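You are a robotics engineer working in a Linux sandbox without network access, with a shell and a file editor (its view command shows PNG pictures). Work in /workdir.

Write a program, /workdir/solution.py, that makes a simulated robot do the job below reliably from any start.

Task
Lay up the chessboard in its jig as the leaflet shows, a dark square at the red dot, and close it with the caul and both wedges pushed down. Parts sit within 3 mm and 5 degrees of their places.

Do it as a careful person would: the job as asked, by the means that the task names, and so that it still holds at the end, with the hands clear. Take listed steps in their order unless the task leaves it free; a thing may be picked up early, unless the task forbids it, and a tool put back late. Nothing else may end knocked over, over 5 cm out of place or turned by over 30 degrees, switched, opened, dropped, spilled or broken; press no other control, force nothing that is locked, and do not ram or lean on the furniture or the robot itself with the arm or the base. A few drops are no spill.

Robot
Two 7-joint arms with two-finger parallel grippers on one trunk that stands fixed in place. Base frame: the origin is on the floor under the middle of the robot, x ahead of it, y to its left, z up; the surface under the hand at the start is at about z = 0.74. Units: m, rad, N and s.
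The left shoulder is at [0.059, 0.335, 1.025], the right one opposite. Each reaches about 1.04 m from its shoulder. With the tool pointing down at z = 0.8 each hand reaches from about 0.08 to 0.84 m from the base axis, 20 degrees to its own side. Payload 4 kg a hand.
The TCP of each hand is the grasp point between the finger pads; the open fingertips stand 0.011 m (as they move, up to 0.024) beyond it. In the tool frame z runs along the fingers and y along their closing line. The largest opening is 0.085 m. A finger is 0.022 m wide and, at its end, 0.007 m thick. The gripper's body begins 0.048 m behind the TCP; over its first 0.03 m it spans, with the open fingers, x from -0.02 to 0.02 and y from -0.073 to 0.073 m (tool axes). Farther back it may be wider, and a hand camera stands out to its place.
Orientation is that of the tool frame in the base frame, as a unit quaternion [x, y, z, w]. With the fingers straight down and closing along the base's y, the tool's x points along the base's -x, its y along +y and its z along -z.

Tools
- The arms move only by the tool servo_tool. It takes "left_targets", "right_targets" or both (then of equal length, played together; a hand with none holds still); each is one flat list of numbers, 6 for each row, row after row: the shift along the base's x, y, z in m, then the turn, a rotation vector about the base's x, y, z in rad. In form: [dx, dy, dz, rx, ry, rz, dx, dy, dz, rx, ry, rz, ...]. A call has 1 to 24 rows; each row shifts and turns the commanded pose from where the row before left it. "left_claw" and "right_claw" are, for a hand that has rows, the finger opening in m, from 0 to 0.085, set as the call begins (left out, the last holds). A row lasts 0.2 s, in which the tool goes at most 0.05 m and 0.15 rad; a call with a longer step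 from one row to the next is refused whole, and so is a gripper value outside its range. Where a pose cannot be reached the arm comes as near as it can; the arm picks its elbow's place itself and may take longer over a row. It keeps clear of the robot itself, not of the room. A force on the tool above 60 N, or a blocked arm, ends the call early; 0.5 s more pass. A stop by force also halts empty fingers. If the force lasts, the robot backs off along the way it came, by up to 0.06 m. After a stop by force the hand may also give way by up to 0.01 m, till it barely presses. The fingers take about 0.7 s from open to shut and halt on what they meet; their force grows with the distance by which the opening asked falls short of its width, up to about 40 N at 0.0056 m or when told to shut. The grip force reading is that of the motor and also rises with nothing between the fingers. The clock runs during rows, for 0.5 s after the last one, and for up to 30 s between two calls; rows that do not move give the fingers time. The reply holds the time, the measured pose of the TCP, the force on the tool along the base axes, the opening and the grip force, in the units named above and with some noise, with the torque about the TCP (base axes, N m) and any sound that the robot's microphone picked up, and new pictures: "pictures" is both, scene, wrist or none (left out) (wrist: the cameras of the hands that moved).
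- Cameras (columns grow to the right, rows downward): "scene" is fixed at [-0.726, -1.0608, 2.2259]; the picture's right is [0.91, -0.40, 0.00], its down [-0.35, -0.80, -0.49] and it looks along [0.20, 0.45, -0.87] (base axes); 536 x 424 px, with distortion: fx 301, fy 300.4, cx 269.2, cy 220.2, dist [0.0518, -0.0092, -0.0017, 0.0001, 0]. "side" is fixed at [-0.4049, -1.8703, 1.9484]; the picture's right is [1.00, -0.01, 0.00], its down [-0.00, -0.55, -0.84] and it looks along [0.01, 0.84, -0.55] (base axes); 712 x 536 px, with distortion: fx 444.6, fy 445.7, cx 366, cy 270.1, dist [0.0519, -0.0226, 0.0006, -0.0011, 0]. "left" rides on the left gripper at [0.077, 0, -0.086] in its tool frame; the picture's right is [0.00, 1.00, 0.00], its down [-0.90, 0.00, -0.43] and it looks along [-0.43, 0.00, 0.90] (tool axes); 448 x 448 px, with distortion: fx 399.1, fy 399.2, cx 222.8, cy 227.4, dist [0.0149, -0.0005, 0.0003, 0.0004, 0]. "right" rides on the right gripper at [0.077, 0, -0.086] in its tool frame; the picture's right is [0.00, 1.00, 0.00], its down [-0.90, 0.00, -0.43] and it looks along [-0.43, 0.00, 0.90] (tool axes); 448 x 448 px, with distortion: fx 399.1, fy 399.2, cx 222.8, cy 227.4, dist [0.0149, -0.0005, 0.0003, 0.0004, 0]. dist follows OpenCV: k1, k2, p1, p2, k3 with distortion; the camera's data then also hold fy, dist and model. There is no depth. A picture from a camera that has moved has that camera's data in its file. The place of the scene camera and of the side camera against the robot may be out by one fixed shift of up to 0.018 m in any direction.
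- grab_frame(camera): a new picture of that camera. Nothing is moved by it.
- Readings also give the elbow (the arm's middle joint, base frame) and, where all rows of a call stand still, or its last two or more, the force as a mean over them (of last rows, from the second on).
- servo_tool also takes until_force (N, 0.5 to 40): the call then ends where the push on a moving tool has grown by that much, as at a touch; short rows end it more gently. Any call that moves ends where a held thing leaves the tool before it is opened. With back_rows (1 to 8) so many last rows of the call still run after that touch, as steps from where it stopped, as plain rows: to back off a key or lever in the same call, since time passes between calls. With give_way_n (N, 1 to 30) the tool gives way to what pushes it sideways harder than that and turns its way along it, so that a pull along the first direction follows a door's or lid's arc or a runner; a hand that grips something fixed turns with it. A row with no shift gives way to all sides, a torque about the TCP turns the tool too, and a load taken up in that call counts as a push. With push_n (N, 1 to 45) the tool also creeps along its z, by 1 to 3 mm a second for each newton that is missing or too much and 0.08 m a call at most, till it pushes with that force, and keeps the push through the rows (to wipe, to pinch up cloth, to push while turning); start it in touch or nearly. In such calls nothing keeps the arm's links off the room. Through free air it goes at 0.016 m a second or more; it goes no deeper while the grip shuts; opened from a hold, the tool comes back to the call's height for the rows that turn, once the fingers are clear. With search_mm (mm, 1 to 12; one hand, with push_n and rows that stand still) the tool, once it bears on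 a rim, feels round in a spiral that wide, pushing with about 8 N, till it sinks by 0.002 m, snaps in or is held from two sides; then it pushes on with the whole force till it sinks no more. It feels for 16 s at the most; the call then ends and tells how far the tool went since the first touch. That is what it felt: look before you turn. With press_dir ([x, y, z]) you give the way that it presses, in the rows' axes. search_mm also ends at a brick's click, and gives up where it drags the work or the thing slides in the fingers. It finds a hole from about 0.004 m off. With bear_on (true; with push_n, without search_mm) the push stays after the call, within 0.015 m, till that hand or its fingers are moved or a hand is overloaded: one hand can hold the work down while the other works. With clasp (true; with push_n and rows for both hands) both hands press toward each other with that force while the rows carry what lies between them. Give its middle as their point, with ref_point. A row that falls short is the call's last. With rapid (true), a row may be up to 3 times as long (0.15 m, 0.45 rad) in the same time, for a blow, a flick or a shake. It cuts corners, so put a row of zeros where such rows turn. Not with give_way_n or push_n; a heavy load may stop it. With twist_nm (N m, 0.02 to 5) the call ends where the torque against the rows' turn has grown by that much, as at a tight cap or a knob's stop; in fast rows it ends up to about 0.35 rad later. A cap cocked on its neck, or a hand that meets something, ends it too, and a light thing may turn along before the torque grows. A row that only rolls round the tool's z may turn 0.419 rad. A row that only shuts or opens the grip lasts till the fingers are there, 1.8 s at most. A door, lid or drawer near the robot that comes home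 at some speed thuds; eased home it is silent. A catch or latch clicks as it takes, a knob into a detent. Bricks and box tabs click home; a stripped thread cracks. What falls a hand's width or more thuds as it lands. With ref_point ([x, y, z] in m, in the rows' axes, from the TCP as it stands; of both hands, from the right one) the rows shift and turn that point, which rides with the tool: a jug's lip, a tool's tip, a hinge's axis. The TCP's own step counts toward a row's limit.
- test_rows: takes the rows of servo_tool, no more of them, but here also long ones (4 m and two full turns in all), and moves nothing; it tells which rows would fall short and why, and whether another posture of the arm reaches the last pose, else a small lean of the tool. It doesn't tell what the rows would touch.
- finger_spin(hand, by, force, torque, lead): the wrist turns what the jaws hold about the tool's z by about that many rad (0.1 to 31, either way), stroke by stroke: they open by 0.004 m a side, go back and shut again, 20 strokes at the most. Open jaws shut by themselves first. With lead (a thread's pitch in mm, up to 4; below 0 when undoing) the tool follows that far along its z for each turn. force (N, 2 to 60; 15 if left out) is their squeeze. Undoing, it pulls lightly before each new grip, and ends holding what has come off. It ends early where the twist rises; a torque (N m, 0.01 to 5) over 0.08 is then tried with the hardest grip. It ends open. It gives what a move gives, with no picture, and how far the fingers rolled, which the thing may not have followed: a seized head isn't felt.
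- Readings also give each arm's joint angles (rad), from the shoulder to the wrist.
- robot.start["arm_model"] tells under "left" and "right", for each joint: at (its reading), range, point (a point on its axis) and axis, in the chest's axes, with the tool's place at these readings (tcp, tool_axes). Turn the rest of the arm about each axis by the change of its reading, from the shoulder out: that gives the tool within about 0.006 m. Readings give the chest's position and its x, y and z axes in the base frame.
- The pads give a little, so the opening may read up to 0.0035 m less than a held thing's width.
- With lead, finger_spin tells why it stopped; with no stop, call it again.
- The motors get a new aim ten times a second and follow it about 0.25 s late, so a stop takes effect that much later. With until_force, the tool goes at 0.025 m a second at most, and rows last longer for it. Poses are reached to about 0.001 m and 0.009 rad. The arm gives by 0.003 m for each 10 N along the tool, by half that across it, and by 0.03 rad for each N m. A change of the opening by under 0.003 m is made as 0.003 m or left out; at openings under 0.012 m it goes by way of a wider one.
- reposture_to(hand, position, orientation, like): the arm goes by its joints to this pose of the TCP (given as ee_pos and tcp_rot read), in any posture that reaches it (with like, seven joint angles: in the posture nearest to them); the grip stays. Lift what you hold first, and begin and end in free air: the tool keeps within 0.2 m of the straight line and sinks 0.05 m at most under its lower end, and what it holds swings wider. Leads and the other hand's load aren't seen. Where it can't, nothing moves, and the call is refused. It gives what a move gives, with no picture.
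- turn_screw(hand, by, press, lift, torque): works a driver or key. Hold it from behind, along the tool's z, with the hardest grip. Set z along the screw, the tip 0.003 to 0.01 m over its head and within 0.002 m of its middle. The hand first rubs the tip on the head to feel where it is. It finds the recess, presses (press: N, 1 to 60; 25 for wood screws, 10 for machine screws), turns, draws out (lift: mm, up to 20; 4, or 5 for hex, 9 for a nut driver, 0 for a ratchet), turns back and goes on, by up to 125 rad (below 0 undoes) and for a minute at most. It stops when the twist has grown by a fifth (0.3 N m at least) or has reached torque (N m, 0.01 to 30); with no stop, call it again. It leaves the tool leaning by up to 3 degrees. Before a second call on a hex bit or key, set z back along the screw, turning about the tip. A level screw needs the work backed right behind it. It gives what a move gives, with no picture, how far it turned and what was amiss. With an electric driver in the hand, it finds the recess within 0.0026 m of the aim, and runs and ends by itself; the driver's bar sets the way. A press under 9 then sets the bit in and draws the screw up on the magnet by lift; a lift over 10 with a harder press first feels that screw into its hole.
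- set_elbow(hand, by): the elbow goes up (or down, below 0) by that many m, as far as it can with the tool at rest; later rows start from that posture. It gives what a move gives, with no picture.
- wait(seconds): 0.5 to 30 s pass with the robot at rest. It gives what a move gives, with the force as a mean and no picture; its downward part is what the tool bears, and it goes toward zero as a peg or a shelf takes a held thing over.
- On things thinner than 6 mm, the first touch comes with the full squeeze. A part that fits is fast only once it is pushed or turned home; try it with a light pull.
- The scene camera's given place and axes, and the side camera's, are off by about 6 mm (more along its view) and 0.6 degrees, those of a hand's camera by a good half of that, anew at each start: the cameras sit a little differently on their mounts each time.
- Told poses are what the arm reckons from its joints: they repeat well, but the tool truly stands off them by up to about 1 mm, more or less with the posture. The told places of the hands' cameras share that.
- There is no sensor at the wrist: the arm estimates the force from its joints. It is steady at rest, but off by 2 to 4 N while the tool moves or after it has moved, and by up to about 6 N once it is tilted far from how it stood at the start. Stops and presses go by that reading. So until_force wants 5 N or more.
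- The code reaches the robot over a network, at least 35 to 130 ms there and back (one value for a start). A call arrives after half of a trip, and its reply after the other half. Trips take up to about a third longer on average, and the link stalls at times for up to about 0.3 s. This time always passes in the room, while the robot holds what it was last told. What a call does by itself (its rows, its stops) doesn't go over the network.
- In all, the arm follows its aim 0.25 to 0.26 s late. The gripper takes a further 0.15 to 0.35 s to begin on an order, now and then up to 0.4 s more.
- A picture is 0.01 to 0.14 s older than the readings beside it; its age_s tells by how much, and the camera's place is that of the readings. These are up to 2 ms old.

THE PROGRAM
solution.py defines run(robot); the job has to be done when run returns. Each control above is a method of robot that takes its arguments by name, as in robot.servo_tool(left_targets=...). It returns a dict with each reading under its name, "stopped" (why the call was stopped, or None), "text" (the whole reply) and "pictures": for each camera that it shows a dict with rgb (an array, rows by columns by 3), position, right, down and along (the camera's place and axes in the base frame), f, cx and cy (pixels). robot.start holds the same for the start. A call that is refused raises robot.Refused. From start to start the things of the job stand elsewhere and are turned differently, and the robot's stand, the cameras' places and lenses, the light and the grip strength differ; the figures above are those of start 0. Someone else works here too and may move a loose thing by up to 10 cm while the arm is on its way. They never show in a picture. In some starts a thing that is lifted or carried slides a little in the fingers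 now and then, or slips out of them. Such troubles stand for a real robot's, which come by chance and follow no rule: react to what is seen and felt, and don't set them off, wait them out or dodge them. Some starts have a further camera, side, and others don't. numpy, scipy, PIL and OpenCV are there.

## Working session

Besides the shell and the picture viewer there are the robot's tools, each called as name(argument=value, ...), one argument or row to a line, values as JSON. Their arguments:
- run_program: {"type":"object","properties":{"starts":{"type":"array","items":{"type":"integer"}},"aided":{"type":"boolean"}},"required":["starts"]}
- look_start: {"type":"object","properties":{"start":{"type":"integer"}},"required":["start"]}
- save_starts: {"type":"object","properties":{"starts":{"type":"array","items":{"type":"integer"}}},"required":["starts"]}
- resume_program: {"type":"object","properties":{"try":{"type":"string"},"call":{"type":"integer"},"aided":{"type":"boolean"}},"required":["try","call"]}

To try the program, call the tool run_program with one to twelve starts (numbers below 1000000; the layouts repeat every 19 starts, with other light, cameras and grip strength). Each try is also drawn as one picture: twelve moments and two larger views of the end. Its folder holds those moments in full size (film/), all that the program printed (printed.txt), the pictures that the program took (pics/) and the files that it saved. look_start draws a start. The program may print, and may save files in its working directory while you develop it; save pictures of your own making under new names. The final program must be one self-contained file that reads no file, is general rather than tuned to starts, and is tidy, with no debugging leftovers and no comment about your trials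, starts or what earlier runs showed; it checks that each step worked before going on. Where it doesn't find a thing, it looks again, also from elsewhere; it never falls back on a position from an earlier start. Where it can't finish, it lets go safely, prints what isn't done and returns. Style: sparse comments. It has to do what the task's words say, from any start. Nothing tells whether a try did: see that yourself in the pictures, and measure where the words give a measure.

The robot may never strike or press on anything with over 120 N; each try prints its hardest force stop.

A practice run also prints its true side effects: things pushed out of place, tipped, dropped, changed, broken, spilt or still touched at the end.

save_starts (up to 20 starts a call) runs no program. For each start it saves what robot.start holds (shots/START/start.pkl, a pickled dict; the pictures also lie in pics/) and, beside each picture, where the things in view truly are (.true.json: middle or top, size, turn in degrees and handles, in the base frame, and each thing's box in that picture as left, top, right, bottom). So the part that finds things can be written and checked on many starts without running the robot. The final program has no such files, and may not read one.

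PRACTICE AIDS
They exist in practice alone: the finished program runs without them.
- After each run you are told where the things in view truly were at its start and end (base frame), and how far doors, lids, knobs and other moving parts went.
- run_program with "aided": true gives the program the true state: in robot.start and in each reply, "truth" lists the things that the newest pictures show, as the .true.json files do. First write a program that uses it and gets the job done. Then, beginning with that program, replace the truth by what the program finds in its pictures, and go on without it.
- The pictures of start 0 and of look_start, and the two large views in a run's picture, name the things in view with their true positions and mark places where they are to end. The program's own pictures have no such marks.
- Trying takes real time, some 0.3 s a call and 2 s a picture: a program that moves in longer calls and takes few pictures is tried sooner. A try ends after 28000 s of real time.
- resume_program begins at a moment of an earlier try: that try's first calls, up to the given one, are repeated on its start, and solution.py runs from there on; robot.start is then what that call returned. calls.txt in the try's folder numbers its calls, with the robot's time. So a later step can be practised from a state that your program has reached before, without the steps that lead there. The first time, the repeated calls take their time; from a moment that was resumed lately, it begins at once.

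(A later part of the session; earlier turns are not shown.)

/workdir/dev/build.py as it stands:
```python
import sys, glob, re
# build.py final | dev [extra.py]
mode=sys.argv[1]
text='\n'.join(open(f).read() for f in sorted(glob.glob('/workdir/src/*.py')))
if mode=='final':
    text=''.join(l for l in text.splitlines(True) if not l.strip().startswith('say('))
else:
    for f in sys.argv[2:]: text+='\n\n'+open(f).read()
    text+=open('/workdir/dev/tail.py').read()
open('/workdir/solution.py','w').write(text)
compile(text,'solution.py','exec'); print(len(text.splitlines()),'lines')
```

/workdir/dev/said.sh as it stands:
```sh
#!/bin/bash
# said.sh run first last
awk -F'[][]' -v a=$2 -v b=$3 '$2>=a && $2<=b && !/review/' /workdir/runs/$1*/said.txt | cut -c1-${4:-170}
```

```bash
cd /workdir && python dev/ok.py 021; dev/said.sh 021_start517 305 335; ls; wc -l src/*.py
```

```text
021_start104 max mm [1.  0.7 0. ] yaw 0.0 tilt 0 setbacks 1 OK
021_start123 max mm [1.  0.3 0. ] yaw 0.0 tilt 0 setbacks 1 OK
021_start142 max mm [1.  0.7 0. ] yaw 0.0 tilt 0 setbacks 7 OK
021_start209 max mm [1.  0.3 0. ] yaw 0.0 tilt 0 setbacks 4 OK
021_start229 max mm [1.  0.3 0. ] yaw 0.0 tilt 0 setbacks 0 OK
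021_start306 max mm [1.  0.3 0. ] yaw 0.0 tilt 180 setbacks 1 OK
021_start421 max mm [1.  1.3 0. ] yaw 0.0 tilt 0 setbacks 1 OK
021_start517 max mm [1.  0.3 0. ] yaw 1.0 tilt 0 setbacks 2 OK
021_start633 max mm [1.  0.3 0. ] yaw 0.0 tilt 0 setbacks 0 OK
021_start748 max mm [1.  0.7 0. ] yaw 0.0 tilt 0 setbacks 3 OK
021_start862 max mm [1.  0.3 0. ] yaw 0.0 tilt 0 setbacks 0 OK
021_start977 max mm [1.  0.3 0. ] yaw 0.0 tilt 0 setbacks 1 OK
[307] against [0.7 0.  0.4] [2.6 0.1 0.4]
[310] down [-0.7 -0.4 -3.2] [0.1 0.3 1.9]
[313] lies [-0.6  0.3 -0.2  0.3]
[317] poked True [ 0.6  1.2 -5.3] [-1.3 -0.8  3.3]
[320] lies [-2.1  0.3  0.4  4. ]
[320] SETBACK the wedge is not in its place
[325] stock 9 [('w', [627, -478, 761]), ('w', [704, -181, 773])]
[328] poked True [ 0.1 -0.4 -5.8] [0.1 0.  3. ]
[331] lies [-1.8  0.3  0.4  3.7]
[332] confirmed wedge [-0.4 -0.8 -0. ] by right [-43.   0.   0.]
[334] stays 1.0 0.91 [-0. -0. -0.]
dev
pics
runs
shots
solution.py
src
start0
view
  208 src/a_geom.py
  197 src/b_view.py
  329 src/c_find.py
  201 src/d_arm.py
  240 src/e_plan.py
  395 src/f_job.py
 1570 total
```

```bash
cd /workdir && python dev/build.py final && wc -l solution.py && sed -n 1,420p solution.py
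```

```text
1557 lines
1557 solution.py
"""Lay up a chessboard in its jig: eight strips, the caul, two wedges."""
import collections
import contextlib
import functools
import itertools

import cv2
import numpy as np
from scipy.spatial.transform import Rotation

MM = 0.001
DEG = np.pi / 180
X, Y, Z = np.eye(3)


# ---------------------------------------------------------------- poses and shapes

def pose(at=(0, 0, 0), turn=(0, 0, 0)):
    T = np.eye(4)
    T[:3, :3] = cv2.Rodrigues(np.array(turn, float))[0]
    T[:3, 3] = at
    return T


def inverse(T):
    out = np.eye(4)
    out[:3, :3] = T[:3, :3].T
    out[:3, 3] = -T[:3, 3] @ T[:3, :3]
    return out


def apply(T, points):
    return np.asarray(points) @ T[:3, :3].T + T[:3, 3]


def shifted(T, by):
    return pose(by) @ T


def turned(T, turn):
    """Turn about the base's axes through the pose's own origin."""
    out = pose(turn=turn) @ T
    out[:3, 3] = T[:3, 3]
    return out


def turn_between(A, B):
    return Rotation.from_matrix(B[:3, :3] @ A[:3, :3].T).as_rotvec()


def norm(v):
    return np.linalg.norm(v, axis=-1)


def unit(v):
    return v / np.maximum(norm(v), 1e-12)[..., None]


def heading(v):
    return np.arctan2(v[1], v[0])


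def wrap(angle):
    return (angle + np.pi) % (2 * np.pi) - np.pi


def block(x, y, z, low_y=None):
    """Corners of a box given in mm; low_y gives other y limits at the first z."""
    ys = (low_y or y, y)
    return MM * np.array([[x[i], ys[k][j], z[k]] for i, j, k in itertools.product((0, 1), repeat=3)])


FACES = np.array([[0, 1, 3, 2], [4, 5, 7, 6], [0, 1, 5, 4], [2, 3, 7, 6], [0, 2, 6, 4], [1, 3, 7, 5]])
EDGES = np.array([(a, a + b) for a in range(8) for b in (1, 2, 4) if not a & b])
TABLE, LIGHT, DARK, RED, CHERRY, PLY, OAK, PAPER, HAND = range(9)


class Shape:
    """A union of convex six-sided blocks, each with its material."""

    def __init__(self, blocks, paints, lines=()):
        self.corners = np.array(blocks)
        self.paints = np.broadcast_to(paints, len(blocks))
        quads = self.corners[:, FACES]
        normals = unit(np.cross(quads[:, :, 2] - quads[:, :, 0], quads[:, :, 3] - quads[:, :, 1]))
        middles = quads.mean(2)
        self.middles = self.corners.mean(1)
        self.normals = normals * np.sign(((middles - self.middles[:, None]) * normals).sum(-1))[..., None]
        self.offsets = (self.normals * middles).sum(-1)
        self.radii = norm(self.corners - self.middles[:, None]).max(1)
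        self.half = np.abs(self.corners).max((0, 1))
        self.lines = np.array([*self.corners[:, EDGES].reshape(-1, 2, 3), *lines])


class Thing:
    def __init__(self, kind, T, shape=None):
        self.kind, self.T, self.shape = kind, T, shape or SHAPES[kind]

    def at(self, T):
        return Thing(self.kind, T, self.shape)

    @property
    def middle(self):
        return self.T[:3, 3]

    @property
    def corners(self):
        return apply(self.T, self.shape.corners)

    @property
    def normals(self):
        return self.shape.normals @ self.T[:3, :3].T

    def lattice(self, share=1.0):
        """Points spread evenly through a one-block thing."""
        weights = [np.stack([0.5 - t, 0.5 + t], -1) for t in (np.linspace(-0.5, 0.5, n) * share for n in (13, 3, 3))]
        return np.einsum('ai,bj,ck,ijkx->abcx', *weights, self.corners[0].reshape(2, 2, 2, 3)).reshape(-1, 3)


SQUARE = 24 * MM
PLATE = 12 * MM
RED_DOT = MM * np.array([-106, 9, 22.2])


def strip_shape():
    """The strip runs along x with its dark end at -x."""
    ring = [(-12, -9), (12, -9), (12, 9), (-12, 9)]
    joints = [MM * np.array([(x, *ring[i]), (x, *ring[i - 1])]) for x in range(-72, 73, 24) for i in range(4)]
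    return Shape([block((-96, 96), (-12, 12), (-9, 9))], LIGHT, joints)


def jig_shape():
    """The origin is on the table under the middle of the fence's inner face; the pockets lie at -y."""
    low, high = (12, 22.2), (12, 31.3)
    blocks = [block((-118, 118), (-258, 22), (0, 12)), block((-114.8, 114.8), (0, 18), low)]
    for side in (-1, 1):
        x = side * 52
        blocks += [block((side * 96.8, side * 114.8), (-206.9, 0), low),
                   block((x - 15.9, x + 15.9), (-256.2, -226.6), high, (-256.2, -223.5)),
                   block((x - 21.9, x - 15.9), (-256.2, -213.1), high), block((x + 15.9, x + 21.9), (-256.2, -213.1), high)]
    return Shape(blocks, [PLY] + [OAK] * 9)


def finger_reach(opening):
    """How far the fingertips stand beyond the TCP."""
    return np.sqrt(0.0575 ** 2 - (opening / 2 - 0.0055) ** 2) - 0.033


@functools.lru_cache(maxsize=200)
def hand_shape(opening):
    tip, w = finger_reach(opening) / MM, opening / 2 / MM
    blocks = []
    for s in (-1, 1):
        blocks += [block((-11, 11), (s * w, s * (w + 7)), (tip - 38, tip)),
                   block((-9, 9), (s * w, s * (w + 13.4)), (tip - 38, tip - 5.5)),
                   block((-18, 18), (s * w, s * (w + 22)), (-48, tip - 36), (s * min(w, 12), s * min(w + 46, 73)))]
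    blocks += [block((-20, 20), (-73, 73), (-110, -48)), block((-56, 42), (-42, 42), (-150, -72)),
               block((40, 101), (-17, 17), (-115, -77)), block((-48, 88), (-48, 48), (-330, -135))]
    return Shape(blocks, HAND)


SHAPES = {
    'strip': strip_shape(),
    'caul': Shape([block((-96, 96), (-8, 8), (-15, 15))], RED),
    'wedge': Shape([block((-15, 15), (-10.3, 10.3), (-21, 21), (-3.1, 10.3))], CHERRY),
    'jig': jig_shape(),
    'table': Shape([block((-3000, 3000), (-3000, 3000), (-40, 0))], TABLE),
    'leaflet': Shape([block((-210, 210), (125, 128), (0, 265), (0, 193))], PAPER),
    'foot': Shape([block((-210, 210), (1.5, 13.5), (0, 1)), block((-225, 225), (-16.5, -1.5), (0, 1))], [PAPER, TABLE]),
}


def clearance(movers, obstacles):
    """A lower bound of the gap between two lists of things, from their faces."""
    def spread(a, b):
        corners, normals = (np.concatenate([getattr(t, key) for t in a]) for key in ('corners', 'normals'))
        own = (normals @ corners.transpose(0, 2, 1)).max(-1)
        other = np.concatenate([t.corners for t in b])
        reach = (normals.reshape(-1, 3) @ other.reshape(-1, 3).T).reshape(len(own), 6, -1, 8).min(-1)
        return (reach - own[..., None]).max(1)
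    return np.maximum(spread(movers, obstacles), spread(obstacles, movers).T).min()


def cast(origin, rays, things):
    """Distance, owner, material and upward slope of the first face along each unit ray."""
    depth = np.full(len(rays), np.inf)
    owner, paint, up = np.full(len(rays), -1), np.full(len(rays), HAND), np.ones(len(rays))
    for index, thing in enumerate(things):
        shape = thing.shape
        start, ways = apply(inverse(thing.T), origin), rays @ thing.T[:3, :3]
        for k in range(6 if thing.kind == 'hand' else len(shape.corners)):
            to = shape.middles[k] - start
            near = np.flatnonzero(to @ to - (ways @ to) ** 2 < shape.radii[k] ** 2)
            if not len(near):
                continue
            slope = ways[near] @ shape.normals[k].T
            t = (shape.offsets[k] - shape.normals[k] @ start) / np.where(slope == 0, 1e-12, slope)
            enter = np.where(slope < 0, t, -np.inf)
            face, first = enter.argmax(1), enter.max(1)
            hit = (first > 0) & (first < np.where(slope >= 0, t, np.inf).min(1)) & (first < depth[near])
            near = near[hit]
            depth[near], owner[near], paint[near] = first[hit], index, shape.paints[k]
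            up[near] = thing.normals[k, face[hit], 2]
            if thing.kind == 'strip':
                square = np.clip((start[0] + ways[near, 0] * first[hit]) // SQUARE, -4, 3)
                paint[near] = np.where(square % 2, LIGHT, DARK)
    return depth, owner, paint, up



# ---------------------------------------------------------------- pictures

# Log green, log red/green and log blue/green of each material's top face, against the table's.
COLOURS = np.array([[0, 0, 0], [.68, .23, -.04], [-.32, .44, -.03], [-.55, 1.12, -.16], [-.05, .63, -.26],
                    [.64, .26, -.09], [.42, .38, -.31], [.62, .17, .08], [-1.1, .16, .03]])
SHADE = np.array([-.55, .01, -.06])


def expected_colour(paint, up):
    return COLOURS[paint] + SHADE * (1 - np.clip(up, 0, 1))[..., None]


def mismatch(colour, expected):
    """0 where a colour is as expected, up to 1; shadows are forgiven more than highlights."""
    d = colour - expected
    hue = (d[..., 1] / (0.09 + 0.14 * expected[..., 1])) ** 2 + (d[..., 2] / 0.15) ** 2
    square = (d[..., 0] / np.where(d[..., 0] > 0, 0.55, 1.4)) ** 2 + hue / np.where(expected[..., 1] > 0.9, 3, 1)
    return np.clip(square * 1.25 - 0.25, 0, 1)


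def linear(colour):
    """Brightness (weighted down) and two colour differences: the space in which edges are located."""
    green = np.exp(colour[..., :1])
    return green * np.concatenate([np.full_like(green, 0.4), np.exp(colour[..., 1:]) - 1], -1)


def log_colour(rgb):
    r, g, b = np.log(cv2.GaussianBlur(rgb.astype(np.float32), (0, 0), 0.7) + 4).transpose(2, 0, 1)
    return np.dstack([g, r - g, b - g])


class Camera:
    """What is learnt of a hand's camera: its colour cast and the error of its mount."""

    def __init__(self):
        self.cast = None
        self.error = np.eye(4)

    def balance(self, colour):
        if self.cast is None:
            green = colour[(colour[..., 1] < -0.04) & (colour[..., 0] > np.percentile(colour[..., 0], 15))]
            self.cast = np.median(green if len(green) > 2000 else colour.reshape(-1, 3), 0)[1:]
        colour[..., 1:] -= self.cast
        few = colour[::4, ::4].reshape(-1, 3)
        levels = np.concatenate([few[norm(few[:, 1:] - COLOURS[m, 1:]) < 0.06, 0] - COLOURS[m, 0]
                                 for m in (TABLE, LIGHT, PLY)])
        colour[..., 0] -= np.median(levels if len(levels) > 100 else few[:, 0])
        return colour


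class View:
    def __init__(self, picture, camera, tool, opening):
        self.camera, self.tool = camera, tool
        self.hand = Thing('hand', tool, hand_shape(opening))
        self.told = pose(picture['position'])
        self.told[:3, :3] = Rotation.from_matrix(np.array([picture[k] for k in ('right', 'down', 'along')]).T).as_matrix()
        self.focal = np.array([picture['f'], picture.get('fy', picture['f'])])
        self.centre = np.array([picture['cx'], picture['cy']])
        K = np.diag([*self.focal, 1.0])
        K[:2, 2] = self.centre
        rgb = np.ascontiguousarray(picture['rgb'])
        self.size = np.array(rgb.shape[1::-1])
        maps = cv2.initUndistortRectifyMap(K, np.array(picture.get('dist', [0.0] * 5), float), None, K,
                                           rgb.shape[1::-1], cv2.CV_32FC1)
        self.colour = camera.balance(log_colour(cv2.remap(rgb, *maps, cv2.INTER_CUBIC, borderMode=cv2.BORDER_REPLICATE)))
        self.signal = linear(self.colour)

    @property
    def T(self):
        return self.told @ self.camera.error

    def project(self, points):
        local = apply(inverse(self.T), points)
        return local[..., :2] / np.maximum(local[..., 2:], 0.01) * self.focal + self.centre

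    def rays(self, pixels):
        flat = (pixels - self.centre) / self.focal
        return unit(np.concatenate([flat, np.ones_like(flat[..., :1])], -1)) @ self.T[:3, :3].T

    def on_level(self, pixels, z):
        rays, origin = self.rays(pixels), self.T[:3, 3]
        return origin + rays * ((z - origin[2]) / np.minimum(rays[..., 2:], -0.05))

    def inside(self, pixels, margin=4):
        return ((pixels > margin) & (pixels < self.size - 1 - margin)).all(-1)

    def scale(self, point):
        """Pixels to the metre near a point."""
        return self.focal[0] / max(norm(point - self.T[:3, 3]), 0.09)

    def trace(self, pixels, things):
        return cast(self.T[:3, 3], self.rays(pixels), [*things, self.hand])

    def shows(self, thing, others):
        """The share of a part that is in plain view."""
        pixels = self.project(thing.lattice(0.8))
        inside = self.inside(pixels)
        return (self.trace(pixels[inside], [thing, *others])[1] == 0).sum() / len(pixels) if inside.any() else 0.0

    def sample(self, pixels):
        column, row = np.rint(pixels).astype(int).T
        return self.colour[row, column]

    def likeness(self, paints, known):
        """At half size, how much more each pixel is like each material than like the known things, and a mask."""
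        pixels = np.dstack(np.meshgrid(*(np.arange(0.0, n, 2) for n in self.size)))
        _, owner, paint, up = (a.reshape(pixels.shape[:2]) for a in self.trace(pixels.reshape(-1, 2), known))
        colour, shown = self.colour[::2, ::2], (owner < 0) | np.isin(paint, (LIGHT, DARK, RED, CHERRY))
        unexplained = mismatch(colour, expected_colour(paint, up))
        costs = [mismatch(colour, COLOURS[paint]) for paint in paints]
        alike = [np.where(owner < 0, 0.5 - cost, (unexplained - cost) / 2) for cost in costs]
        return (np.dstack([*alike, shown]) * shown[..., None]).astype(np.float32)

    def judge(self, thing, others):
        """Areas in pixels: where the thing would show, where it fits there, and what it explains that the others don't."""
        outline = self.project(thing.corners.reshape(-1, 3))
        low, high = np.maximum(outline.min(0), 2), np.minimum(outline.max(0), self.size - 3)
        if (high <= low).any():
            return np.zeros(3)
        step = max(1, int(np.sqrt((high - low).prod() / 3000)))
        pixels = np.dstack(np.meshgrid(*(np.arange(np.ceil(a), b, step) for a, b in zip(low, high)))).reshape(-1, 2)
        _, owner, paint, up = self.trace(pixels, [thing, *others])
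        pixels, colour = pixels[owner == 0], expected_colour(paint, up)[owner == 0]
        seen = self.sample(pixels)
        cost, without = mismatch(seen, colour), mismatch(seen, expected_colour(*self.trace(pixels, others)[2:]))
        return step ** 2 * np.array([len(cost), (1 - cost).sum(), (without - cost).sum()])

    def edge_points(self, thing, others, reach):
        """Points on the thing's visible edges, their normals in the picture and where the edges are seen."""
        ends = thing.shape.lines
        counts = np.clip(norm(ends[:, 1] - ends[:, 0]) * self.scale(thing.middle) / 5, 2, 60).astype(int)
        line = np.repeat(np.arange(len(ends)), counts)
        way = ends[line, 1] - ends[line, 0]
        points = ends[line, 0] + way * np.concatenate([(np.arange(n) + 0.7) / (n + 0.4) for n in counts])[:, None]
        world = apply(thing.T, points)
        pixels = self.project(world)
        along = unit(self.project(apply(thing.T, points + 0.01 * way)) - pixels)
        keep = self.inside(pixels)
        keep[keep] = self.trace(pixels[keep], [thing, *others])[0] > norm(world[keep] - self.T[:3, 3]) - 0.5 * MM
        points, pixels, along = points[keep], pixels[keep], along[keep]
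        normal = along[:, ::-1] * [1, -1]

        beside = pixels[:, None] + np.array([-3, -1, 1, 3])[:, None] * normal[:, None]
        _, _, paint, up = self.trace(beside.reshape(-1, 2), [thing, *others])
        sides = linear(expected_colour(paint, up)).reshape(-1, 4, 3)
        step = sides[:, 2] - sides[:, 1]
        clutter = norm(sides[:, 0] - sides[:, 1]) + norm(sides[:, 3] - sides[:, 2])
        keep = (norm(step) > 0.1) & (paint.reshape(-1, 4) != HAND).all(1)
        points, pixels, along, normal, step, clutter = (a[keep] for a in (points, pixels, along, normal, step, clutter))
        if not len(points):
            return points, normal, pixels, np.zeros(0)

        offsets = np.arange(-reach - 1.5, reach + 1.6, 0.5)
        grid = (pixels[:, None] + offsets[:, None] * normal[:, None]).astype(np.float32)
        profile = sum(cv2.remap(self.signal, grid + np.float32(t * along[:, None]), None, cv2.INTER_LINEAR,
                                borderMode=cv2.BORDER_REPLICATE) for t in (-1.5, 0, 1.5)) / 3
        profile = (profile * step[:, None]).sum(-1) / (step * step).sum(-1)[:, None]
        rise, offsets = profile[:, 4:] - profile[:, :-4], offsets[2:-2]
        mid = rise[:, 1:-1]
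        peaks = (mid >= rise[:, :-2]) & (mid > rise[:, 2:])
        merit = np.where(peaks, np.minimum(mid, 0.5) / (1 + (offsets[1:-1] / reach) ** 2), 0)
        best, rows = merit.argmax(1) + 1, np.arange(len(points))
        a, b, c = rise[rows, best - 1], rise[rows, best], rise[rows, best + 1]
        shift = offsets[best] + np.clip(0.25 * (a - c) / np.minimum(a - 2 * b + c, -1e-6), -0.5, 0.5)
        weight = (merit.max(1) > 0) * (b > 0.12) * np.clip(norm(step) / 0.3, 0, 1) / (1 + 2 * clutter / norm(step))
        return points, normal, pixels + shift[:, None] * normal, weight


def adjust(arrange, sigma, reaches):
    """Fit parameters with the prior sigma so that the edges of arrange(x) meet those in the pictures.

    arrange gives (view, thing, others) triples; each round searches as far as its reach, in mm.
    Returns the parameters and the share of edges that were met.
    """
    sigma = np.asarray(sigma, float)
    x = np.zeros(len(sigma))
    for reach in reaches:
        sights = arrange(x * sigma)
        spans = [np.clip(round(reach * MM * view.scale(thing.middle)), 2, 30) for view, thing, _ in sights]
        found = [view.edge_points(thing, others, span) for (view, thing, others), span in zip(sights, spans)]
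        weight = np.concatenate([f[3] for f in found])
        span = np.repeat(spans, [len(f[3]) for f in found])

        def misfit(x):
            return np.concatenate([((view.project(apply(thing.T, points)) - seen) * normal).sum(1)
                                   for (view, thing, _), (points, normal, seen, _) in zip(arrange(x * sigma), found)])

        x0, r0 = x, misfit(x)
        J = np.array([(misfit(x + 1e-3 * e) - r0) / 1e-3 for e in np.eye(len(x))]).T
        for share in np.geomspace(1 / 2, 1 / 6, 8):
            scale = np.maximum(span * share, 0.5)
            w = weight / (1 + ((r0 + J @ (x - x0)) / scale) ** 2) / (2 * np.minimum(scale, 1.5)) ** 2
            x = np.linalg.solve(J.T * w @ J + np.eye(len(x)), J.T * w @ (J @ x0 - r0))
    met = (np.abs(misfit(x)) < 1.5) & (weight > 0)
    return x * sigma, met.sum() / max(len(met), 10)



# ---------------------------------------------------------------- finding things

CELL = 3 * MM
WORKSPACE = np.array([[0.15, -0.9], [1.15, 0.9]])
ORDER = ['strip'] * 8 + ['caul'] + ['wedge'] * 2
SYMMETRIES = {'strip': [0 * X, np.pi * X], 'caul': [0 * X, *np.pi * np.eye(3)], 'wedge': [0 * X]}
FLAT, ANY_WAY = np.array([[1, 1, 0, 0, 0, 1], [1, 1, 0.3, 0.3, 0.3, 1]])


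def resting(kind):
    """The ways a part can lie on a level face, the one it has in the jig first."""
    shape = SHAPES[kind]
```

```bash
cd /workdir && sed -n 420,940p solution.py
```

```text
    shape = SHAPES[kind]
    for face in (4, 2, 3, 0, 1, 5) if kind == 'wedge' else (4, 2):
        normal = shape.normals[0, face]
        axis = X if abs(normal[2]) > 0.99 else unit(np.cross(Z, normal))
        yield pose(shape.offsets[0, face] * Z, axis * np.arccos(-normal[2]))


def upright(part):
    """Whether a part has the side up that it has in the jig."""
    return max((part.T @ pose(turn=flip))[2, 2] for flip in SYMMETRIES[part.kind]) > 0.7


def nudged(thing, x, frame=None):
    """The thing shifted and turned in a frame, by default the base's axes at its own origin."""
    frame = pose(thing.middle) if frame is None else frame
    return thing.at(frame @ pose(x[:3], x[3:6]) @ inverse(frame) @ thing.T)


def overhead(views, z, paints, known):
    """Cells of a level plane, how much each looks like each material, and how many views show it."""
    rims = np.concatenate([v.on_level(v.size * np.array([[0, 0], [0, 1], [1, 0], [1, 1]]), z)[:, :2] for v in views])
    low, high = np.clip([rims.min(0), rims.max(0)], *WORKSPACE)
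    x, y = np.meshgrid(*(np.arange(a, b + CELL, CELL) for a, b in zip(low, high)))
    cells = np.dstack([x, y, np.full_like(x, z)])
    total = sum(cv2.remap(v.likeness(paints, known), (v.project(cells) / 2).astype(np.float32), None, cv2.INTER_LINEAR)
                for v in views)
    return cells, total[..., :-1] / np.maximum(total[..., -1:], 1), total[..., -1]


def sightings(kind, views, z, known, headings=range(0, 360, 4)):
    """Places and headings where the view from above resembles a kind of thing, the likeliest first."""
    thing = Thing(kind, np.eye(4))
    half = int(norm(thing.shape.half[:2]) / CELL) + 4
    x, y = np.meshgrid(*[np.arange(-half, half + 1) * CELL] * 2)
    _, owner, paint, _ = cast(100 * Z, unit(np.dstack([x, y, np.full_like(x, -100)])).reshape(-1, 3), [thing])
    paints = np.unique(paint[owner == 0])
    patterns = [cv2.GaussianBlur(((paint == p) / (paint == p).sum()).reshape(x.shape).astype(np.float32), (0, 0), 0.7)
                for p in paints]
    cells, likeness, _ = overhead(views, z, paints, known)
    best, yaw = np.full(cells.shape[:2], -1.0), np.zeros(cells.shape[:2])
    for degrees in headings:
        turn = cv2.getRotationMatrix2D((half, half), -degrees, 1)
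        scores = [cv2.filter2D(likeness[..., k], -1, cv2.warpAffine(pattern, turn, x.shape), borderType=cv2.BORDER_CONSTANT)
                  for k, pattern in enumerate(patterns)]
        score = np.min(scores, 0)
        yaw[score > best] = degrees * DEG
        best = np.maximum(best, score)
    peaks = (best >= cv2.dilate(best, np.ones((9, 9)))) & (best > 0.02)
    order = np.argsort(-best[peaks])
    return list(zip(cells[peaks][order], yaw[peaks][order], best[peaks][order]))


def refit(thing, views, others, sigma, reaches, frame=None):
    """The thing moved so that its edges meet those in the views, and the share that did."""
    x, met = adjust(lambda x: [(v, nudged(thing, x, frame), others) for v in views], sigma, reaches)
    return nudged(thing, x, frame), met


def loose_by(shift, turn, freedom=FLAT):
    return np.repeat([shift, turn], 3) * np.maximum(freedom, 1e-3)


def judged(thing, views, others):
    """The shares of a thing's picture that fit it and that only it explains, and the latter's area."""
    shown, fitting, gain = sum(view.judge(thing, others) for view in views)
    return fitting / max(shown, 1), gain / max(shown, 1), gain


def fitted(guess, views, others, freedom, slides=(0, -1, 1, -2, 2, -3, 3)):
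    """A part fitted to the views from a rough guess, after its merit; that is 0 if it isn't there."""
    sigma = loose_by(0.006, 0.3 if guess.kind == 'wedge' else 0.08, freedom)
    part, met = refit(guess, views, others, sigma, (10, 5, 3))
    if guess.kind != 'wedge':
        slid = [part.at(part.T @ pose(k * SQUARE * X, k * np.pi * Z)) for k in slides]
        part, met = refit(max(slid, key=lambda t: judged(t, views, others)[2]), views, others, sigma, (10, 3, 2))
    fit, own, gain = judged(part, views, others)
    return gain * (0.3 + met) * (fit > 0.55 and own > 0.2 and met > 0.5), part


def best_views(thing, views, others, least):
    shares = [(view.shows(thing, others), view) for view in views]
    return [view for share, view in sorted(shares, key=lambda pair: -pair[0])[:3] if share > least]


def let_down(thing, others):
    """The part as it would come to rest on whatever lies under it."""
    points = thing.lattice(0.97)
    sky = thing.middle + 100 * Z
    rays = unit(points - sky)
    heights = sky[2] + rays[:, 2] * cast(sky, rays, others)[0]
    slopes = np.array(list(itertools.product(np.linspace(-0.4, 0.4, 41), repeat=2)))
    lifts = (heights - points[:, 2] - slopes @ (points - thing.middle)[:, :2].T).max(1)
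    best = (lifts + 0.1 * MM * norm(slopes)).argmin()
    return nudged(thing, np.r_[lifts[best] * Z, slopes[best, 1], -slopes[best, 0], 0])


class Bench:
    """What is known of the table and the things on it."""

    def __init__(self):
        self.table = Thing('table', pose(0.74 * Z))
        self.jig = self.clutter = None
        self.leaflets, self.loose = [], []
        self.dark_end = 0
        self.done = 0

    @property
    def level(self):
        return self.table.middle[2]

    def place(self, index):
        """The part that belongs in the jig as number index, in its place."""
        if index < 8:
            T = pose((0, -(index + 0.5) * SQUARE, PLATE + 9 * MM), (index + self.dark_end) * np.pi * Z)
        else:
            T = pose(MM * np.array([(0, -200, 27), (52, -219.3, 33), (-52, -219.3, 33)][index - 8]))
        return Thing(ORDER[index], self.jig.T @ T)

    @property
    def centre(self):
        return apply(self.jig.T, (0, -5 * SQUARE, PLATE))

    def error(self, part):
        """How far a part is from the next place: along the jig's axes in mm, and in degrees."""
        home = self.place(self.done)
        turn = min(norm(turn_between(part.T, home.T @ pose(turn=flip))) for flip in SYMMETRIES[part.kind])
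        return np.r_[(part.middle - home.middle) @ self.jig.T[:3, :3] / MM, turn / DEG].round(1)

    def at_home(self, part):
        return (np.abs(self.error(part)) < (2.5, 2.5, 3, 4)).all()

    def entered(self, part):
        """Whether a part is between its walls the right way round, so that a push takes it to the next place."""
        limits = {'strip': (3, 200, 3, 8), 'caul': (2.5, 1.8, 3, 4), 'wedge': (3, 4, 12, 10)}[part.kind]
        return (np.abs(self.error(part)) < limits).all()

    def perched(self, part):
        """Whether a part lies on something other than the table."""
        return np.sort(part.corners[0, :, 2])[:4].mean() > self.level + 3 * MM

    @property
    def laid(self):
        return [self.place(index) for index in range(self.done)]

    def things(self, *but):
        return [t for t in (self.table, self.jig, *self.leaflets, *self.loose, *self.laid) if t and t not in but]

    def find_fixtures(self, views):
        self.leaflets = []
        for at, yaw, score in sightings('foot', views, self.level, [], range(-135, -44)):
            if score > 0.06 and all(norm(at - t.middle) > 0.45 for t in self.leaflets):
                leaflet = Thing('leaflet', pose(at, yaw * Z))
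                self.leaflets.append(refit(leaflet, views, [self.table], loose_by(0.01, 0.04), (15, 8))[0])
        for at, yaw, score in sightings('jig', views, self.level + PLATE, self.leaflets)[:1]:
            if score > 0.2:
                jig = Thing('jig', pose(at - PLATE * Z, yaw * Z))
                self.jig = refit(jig, views, [self.table], loose_by(0.01, 0.04), (12, 6))[0]

    def calibrate(self, camera, views):
        """Fit a camera's mount and the jig's place to views of the jig from all sides."""
        mount, jig = camera.error, self.jig

        def arrange(x):
            camera.error = mount @ pose(x[6:9], x[9:])
            return [(view, nudged(jig, x), [self.table]) for view in views]

        x, met = adjust(arrange, np.r_[loose_by(0.005, 0.01), loose_by(0.005, 0.01, 1)], (12, 8, 5, 3, 2))
        self.jig = arrange(x)[0][1]
        return met

    def missing(self, kind):
        return ORDER[self.done:].count(kind) - sum(part.kind == kind for part in self.loose)

    @property
    def complete(self):
        return not any(map(self.missing, ORDER))

    def guesses(self, kind, at, yaw, view, others):
        """Poses of a part that could be behind a sighting: in a pocket, or every way up on the table or on something."""
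        for place in map(self.place, range(max(self.done, 9), len(ORDER))):
            if kind == 'wedge' and norm(place.middle - at) < 0.04:
                yield place, ANY_WAY
        pixel = view.project(at)
        turns = np.arange(8) * np.pi / 4 if kind == 'wedge' else [0]
        for rest, turn in itertools.product(resting(kind), turns):
            seen_at = self.level + rest[2, 3] * (1 if kind == 'wedge' else 1.5)
            flat = Thing(kind, pose((*view.on_level(pixel, seen_at)[:2], self.level), (yaw + turn) * Z) @ rest)
            yield flat, FLAT
            lift = let_down(flat, others).middle[2] - flat.middle[2]
            if lift > 2 * MM:
                parallax = view.on_level(pixel, seen_at + lift) - view.on_level(pixel, seen_at)
                yield let_down(flat.at(shifted(flat.T, parallax)), others), ANY_WAY

    def identify(self, kind, at, yaw, views, others, last=None):
        """The part that best explains a sighting, or None; last is how it lay before."""
        views = best_views(let_down(Thing(kind, pose(at, yaw * Z)), others), views, others, 0.2)
        if not views:
            return None
        fits = [fitted(guess, views, others, freedom) for guess, freedom in self.guesses(kind, at, yaw, views[0], others)]
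        fits = [(merit * (clearance([part], others) > -4 * MM), part) for merit, part in fits if merit]
        if last:
            merit, part = fitted(last, views, others, FLAT, slides=[0])
            fits.append((1.15 * merit, part))
        merit, part = max(fits, key=lambda pair: pair[0], default=(0, None))
        return part if merit else None

    def search(self, views):
        """Look for the parts that are unaccounted for, at the height of the table and of the board."""
        for kind, lift in itertools.product(dict.fromkeys(ORDER), (0, 0.03)):
            if views and self.missing(kind):
                seen_at = self.level + lift + SHAPES[kind].half[2] * (1 if kind == 'wedge' else 1.5)
                likely = sightings(kind, views, seen_at, self.things(self.table, self.jig))
                for at, yaw, _ in likely[:3 * self.missing(kind) + 2]:
                    part = self.missing(kind) and self.identify(kind, at, yaw, views, self.things())
                    if part:
                        self.loose.append(part)

    def update(self, parts, views):
        """Forget those of the parts whose places the views show to be empty."""
        for part in parts:
            showing = best_views(part, views, self.things(part), 0.5)
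            if showing and judged(part, showing, self.things(part))[0] < 0.5:
                self.loose.remove(part)

    def review(self, views):
        """Count the parts as laid only up to the first that isn't seen in its place."""
        laid, self.done = self.laid, 0
        self.loose += laid
        for part in laid:
            others = self.things(part)
            showing = best_views(part, views, others, 0.15)
            if showing:
                seen, met = refit(part, showing, others, loose_by(2 * MM, 0.02), (6, 3, 2))
                if met + judged(seen, showing, others)[0] < 1.1 or not self.at_home(seen):
                    part.T = seen.T
                    break
            self.loose.remove(part)
            self.done += 1

    def take_stock(self, views):
        self.update(list(self.loose), views)
        self.search(views)

    def map_clutter(self, views):
        """Note where the table isn't seen to be bare, apart from the places of the parts."""
        cells, likeness, _ = overhead(views, self.level, [TABLE], self.things(self.table))
        sky = self.centre + 100 * Z
        parts = cast(sky, unit(cells - sky).reshape(-1, 3), self.loose)[1].reshape(cells.shape[:2]) >= 0
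        clutter = np.uint8((likeness[..., 0] <= 0) & ~cv2.dilate(np.uint8(parts), np.ones((7, 7))).astype(bool))
        clutter = cv2.morphologyEx(clutter, cv2.MORPH_OPEN, np.ones((3, 3)))
        self.clutter = cells[::2, ::2][clutter[::2, ::2] > 0]

    def cluttered(self, part):
        return (norm(self.clutter[:, None, :2] - part.lattice()[:, :2]).min(1) < 0.01).sum()

    def free_places(self, kind, side):
        """Frames on the table with room around a part, the nearest to an arm's side of the jig first."""
        half = SHAPES[kind].half[:2] + (0.05 if kind == 'wedge' else 0.025)
        taken = np.concatenate([self.clutter, *(part.lattice() for part in self.loose)])[:, :2]
        best = self.centre[:2] + (-0.1, 0.2 * side)
        grid = np.array(list(itertools.product(np.arange(0.36, 0.75, 0.03), np.arange(-0.54, 0.55, 0.03))))
        places = [pose((*at, self.level), quarter * np.pi / 2 * Z) for at in sorted(grid, key=lambda at: norm(at - best))
                  for quarter in range(4) if (np.abs(taken - at) > np.roll(half, quarter)).any(1).all()]
        return places[:40]

    def find_dot(self, views):
        """Note at which end of the fence the red dot is; False if it isn't seen."""
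        for end, side in enumerate((1, -1)):
            pixels = [view.project(apply(self.jig.T, RED_DOT * [side, 1, 1])) for view in views]
            if any(view.inside(p) and view.sample(p[None])[0, 1] > 0.75 for view, p in zip(views, pixels)):
                self.dark_end = end
                return True
        return False

    def sight_jig(self, view, *hiding):
        """Bring the jig's place into line with what this hand sees of it now."""
        jig, rest = self.jig, [self.table, *self.loose, *hiding]

        def arrange(x):
            self.jig = nudged(jig, x, pose(view.tool[:3, 3]))
            group = [self.jig, *self.laid]
            return [(view, thing, [t for t in rest + group if t is not thing]) for thing in group[:1] + group[1:9][-2:]]

        x, met = adjust(arrange, loose_by(MM, 0.002, [1, 1, 0.2, 0, 0, 1]), (4, 2, 2))
        arrange(x * (met > 0.4))

    def confirm(self, part, views):
        """Update a part and its neighbours from close views; returns the part, or None if it's gone."""
        self.update([other for other in self.loose if other is not part], views)
        self.loose.remove(part)
        found = self.identify(part.kind, part.middle, heading(part.T[:3, 0]), views, self.things(), part)
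        self.loose += [found] * bool(found)
        self.search(views)
        return found

    def stays(self, part, view):
        """Whether a part is still where it was."""
        seen, met = refit(part, [view], self.things(part), loose_by(2 * MM, 0.02), (4, 2))
        return met > 0.5 and judged(seen, [view], self.things(part))[0] > 0.5 and norm(seen.middle - part.middle) < 2.5 * MM

    def in_hand(self, held, view):
        """The held part as the hand's camera shows it, in the tool's frame; None if it isn't there."""
        part, others, grip = held.at(view.tool @ held.T), self.things(), view.tool @ pose(0.02 * Z)
        sigma = np.array([2 * MM, MM, 2.5 * MM, 0.02, 0.02 if held.kind == 'wedge' else 0.08, 0.004])
        best = (0, None, 0)
        for slide, sink, swing in itertools.product((0, -0.012, 0.012), (0, 0.006), (0, -0.2, 0.2)):
            guess = nudged(part, np.array([slide, 0, sink, 0, swing, 0]), grip)
            seen, met = refit(guess, [view], others, sigma, (6, 3, 2, 1), grip)
            fit = judged(seen, [view], others)[0]
            best = max(best, (fit * met * (0.8 if slide or sink or swing else 1), seen, fit), key=lambda entry: entry[0])
            if best[0] > 0.65:
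                break
        return held.at(inverse(view.tool) @ best[1].T) if best[0] > 0.3 else None


# ---------------------------------------------------------------- arms

class Setback(Exception):
    """A step didn't work; the job goes on after a fresh look."""


DOWN = pose(turn=np.pi * Y)


def hand_pose(at, yaw, pitch=0.0, roll=0.0):
    """Fingers down; at yaw 0 the camera is on the robot's side, and pitch leans the hand toward the camera."""
    return pose(at, yaw * Z) @ pose(turn=-pitch * Y) @ pose(turn=roll * X) @ DOWN


def hand_angles(T):
    return Rotation.from_matrix((T @ DOWN)[:3, :3]).as_euler('ZYX') * [1, -1, 1]


def sweep(A, B, long_way=False):
    """Poses from A to B, a row apart, with the hand turning either way round."""
    angles = hand_angles(A)
    change, shift = wrap(hand_angles(B) - angles), B[:3, 3] - A[:3, 3]
    change[0] -= long_way * np.copysign(2 * np.pi, change[0])
    count = int(max(norm(shift) / 0.04, norm(change) / 0.125)) + 1
    return [hand_pose(A[:3, 3] + s * shift, *(angles + s * change)) for s in np.linspace(0, 1, count + 1)]


def rows_between(A, B, step, turn=0.14):
    change = np.r_[B[:3, 3] - A[:3, 3], turn_between(A, B)]
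    count = int(max(norm(change[:3]) / step, norm(change[3:]) / turn)) + 1
    return [change / count] * count


def poses_along(path, step, turn):
    T = path[0]
    for A, B in zip(path, path[1:]):
        for row in rows_between(A, B, step, turn):
            T = shifted(turned(T, row[3:]), row[:3])
            yield T


class Arm:
    WRIST = 0.31
    SPAN = (0.27, 0.712)

    def __init__(self, robot, name):
        self.robot, self.name, self.side = robot, name, 1 if name == 'left' else -1
        self.camera = Camera()
        model = robot.start['arm_model'][name]
        chest = pose(robot.start['chest position'])
        chest[:3, :3] = np.transpose(robot.start['chest axes'])
        tool = pose(model['tcp'])
        tool[:3, :3] = np.transpose(model['tool_axes'])
        self.rest, self.rest_tool, self.limits = np.array(model['at']), chest @ tool, np.array(model['range'])
        self.points, self.axes = apply(chest, model['point']), unit(np.array(model['axis']) @ chest[:3, :3].T)
        self.shoulder = self.points[1]
        self.note(robot.start)
        self.aim = self.T
        self.held = None
        self.park = self.lookout(0.48, 0.46)

    def lookout(self, x, y):
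        """A pose high over the arm's own side of the table, with the camera looking down."""
        return hand_pose((x, y * self.side, 1.09), np.pi, -22 * DEG)

    def quarters(self):
        """The four yaws square to the base, the nearest to the hand's own first."""
        return sorted(np.arange(4) * np.pi / 2, key=lambda yaw: abs(wrap(yaw - hand_angles(self.aim)[0])))

    def note(self, reply):
        self.reply = reply
        self.T = pose(reply[self.name + '_ee_pos'], Rotation.from_quat(reply[self.name + '_tcp_rot']).as_rotvec())
        self.joints = np.array(reply[self.name + '_joint angles'])
        self.opening = reply[self.name + '_width']

    def forward(self, joints):
        T, axes, points = np.eye(4), [], []
        for axis, point, angle in zip(self.axes, self.points, joints - self.rest):
            axes.append(T[:3, :3] @ axis)
            points.append(apply(T, point))
            link = pose(turn=axis * angle)
            link[:3, 3] = point - link[:3, :3] @ point
            T = T @ link
        T = T @ self.rest_tool
        return T, np.hstack([np.cross(axes, T[:3, 3] - points), axes]).T

    def solve(self, joints, goal, free=np.ones(7), rounds=2):
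        for _ in range(rounds):
            T, J = self.forward(joints)
            J = J * free
            error = np.r_[goal[:3, 3] - T[:3, 3], turn_between(T, goal)]
            step = J.T @ np.linalg.solve(J @ J.T + 1e-5 * np.eye(6), error)
            joints = joints + step / max(1, np.abs(step).max() / 0.4)
        return joints

    def allowed(self, joints, margin=0.08):
        return (joints > self.limits[:, 0] + margin).all() and (joints < self.limits[:, 1] - margin).all()

    def stretch(self, T):
        return norm(T[:3, 3] - self.WRIST * T[:3, 2] - self.shoulder)

    def reaches(self, T):
        return self.SPAN[0] < self.stretch(T) < self.SPAN[1]

    def postures(self, T):
        """Elbow-up joint angles for a pose, the least swivelled first."""
        wrist = T[:3, 3] - self.WRIST * T[:3, 2] - self.shoulder
        for swivel in (-0.2, 0.3, -0.6, 0.7, -1.0):
            joints = np.array([heading(wrist) * self.axes[0, 2], 0.7, swivel, 1.4, 0, 1.0, 0])
            now, J = self.forward(joints)
            joints[6] = turn_between(now, T) @ J[3:, 6]
            joints = wrap(self.solve(joints, T, np.arange(7) != 2, 12))
            now = self.forward(joints)[0]
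            if self.allowed(joints, 0.2) and norm(now[:3, 3] - T[:3, 3]) < MM and norm(turn_between(now, T)) < 0.01:
                yield joints

    def rehearse(self, path, joints):
        """The joint angles after following a path, or None if it leaves the arm's range."""
        if max(map(self.stretch, path)) > self.SPAN[1] + 0.012:
            return None
        for T in poses_along(path, 0.05, 0.2):
            joints = self.solve(joints, T)
            if not self.allowed(joints):
                return None
        return joints

    def servo(self, rows, picture=False, **options):
        """Play rows; returns the reason if they were stopped."""
        if 'claw' in options:
            options[self.name + '_claw'] = float(np.clip(options.pop('claw'), 0, 0.085))
        for first in range(0, len(rows), 24):
            if picture and first + 24 >= len(rows):
                options['pictures'] = 'wrist'
            targets = [float(v) for row in rows[first:first + 24] for v in row]
            self.note(self.robot.servo_tool(**{self.name + '_targets': targets}, **options))
            if self.reply['stopped']:
                self.aim = self.T
                break
        return self.reply['stopped']

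    def follow(self, path, step=0.041, turn=0.14, **options):
        """Go through the poses; returns the reason if stopped on the way."""
        rows = [row for A, B in zip([self.aim, *path], path) for row in rows_between(A, B, step, turn)]
        self.aim = path[-1]
        return self.servo(rows + [np.zeros(6)], **options)

    def move(self, path, **options):
        """Go through the poses, which must not be hindered."""
        stopped = self.follow(path, **options)
        if stopped:
            raise Setback(stopped)
        self.arrive(path[-1])

    def arrive(self, T):
        if self.off(T, 3.5 * MM, 0.035) and not self.off(T, 10 * MM, 0.1):
            self.trim(T, 1.5 * MM)
        if self.off(T, 3.5 * MM, 0.035):
            self.aim = self.T
            raise Setback('the %s hand fell short' % self.name)

    def feel(self, path, force, **options):
        """Go through the poses until the hand meets a force; returns whether it did."""
        stopped = self.follow(path, until_force=force, **options)
        if stopped and 'as much as was asked' not in stopped:
            raise Setback(stopped)
        return bool(stopped)

    def halt(self):
        self.note(self.robot.wait(seconds=0.5))

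    @property
    def load(self):
        return self.held.at(self.T @ self.held.T)

    def off(self, T, distance, angle):
        return norm(T[:3, 3] - self.T[:3, 3]) > distance or norm(turn_between(self.T, T)) > angle

    def trim(self, T, within=0.5 * MM):
        """Correct what is left between the measured pose and the one wanted."""
        for _ in range(3):
            if not self.off(T, within, within / 0.1):
                break
            stopped = self.servo(rows_between(self.T, T, 0.01) + [np.zeros(6)])
            if stopped:
                raise Setback(stopped)
        self.aim = T

    def reposture(self, T, joints):
        self.note(self.robot.reposture_to(hand=self.name, position=T[:3, 3].tolist(), like=joints.tolist(),
                                          orientation=Rotation.from_matrix(T[:3, :3]).as_quat().tolist()))
        self.aim = self.T if self.reply['stopped'] else T
        self.arrive(T)

    def grip(self, opening):
        return self.servo([np.zeros(6)] * 5, claw=opening)

    def view(self):
        picture = self.reply['pictures'].get(self.name) or self.robot.grab_frame(camera=self.name)['pictures'][self.name]
        return View(picture, self.camera, self.T, self.opening)



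# ---------------------------------------------------------------- planning

OPEN = 0.085
EYE, GAZE = np.array([0.077, 0, -0.086]), np.array([-0.43, 0, 0.90])
```

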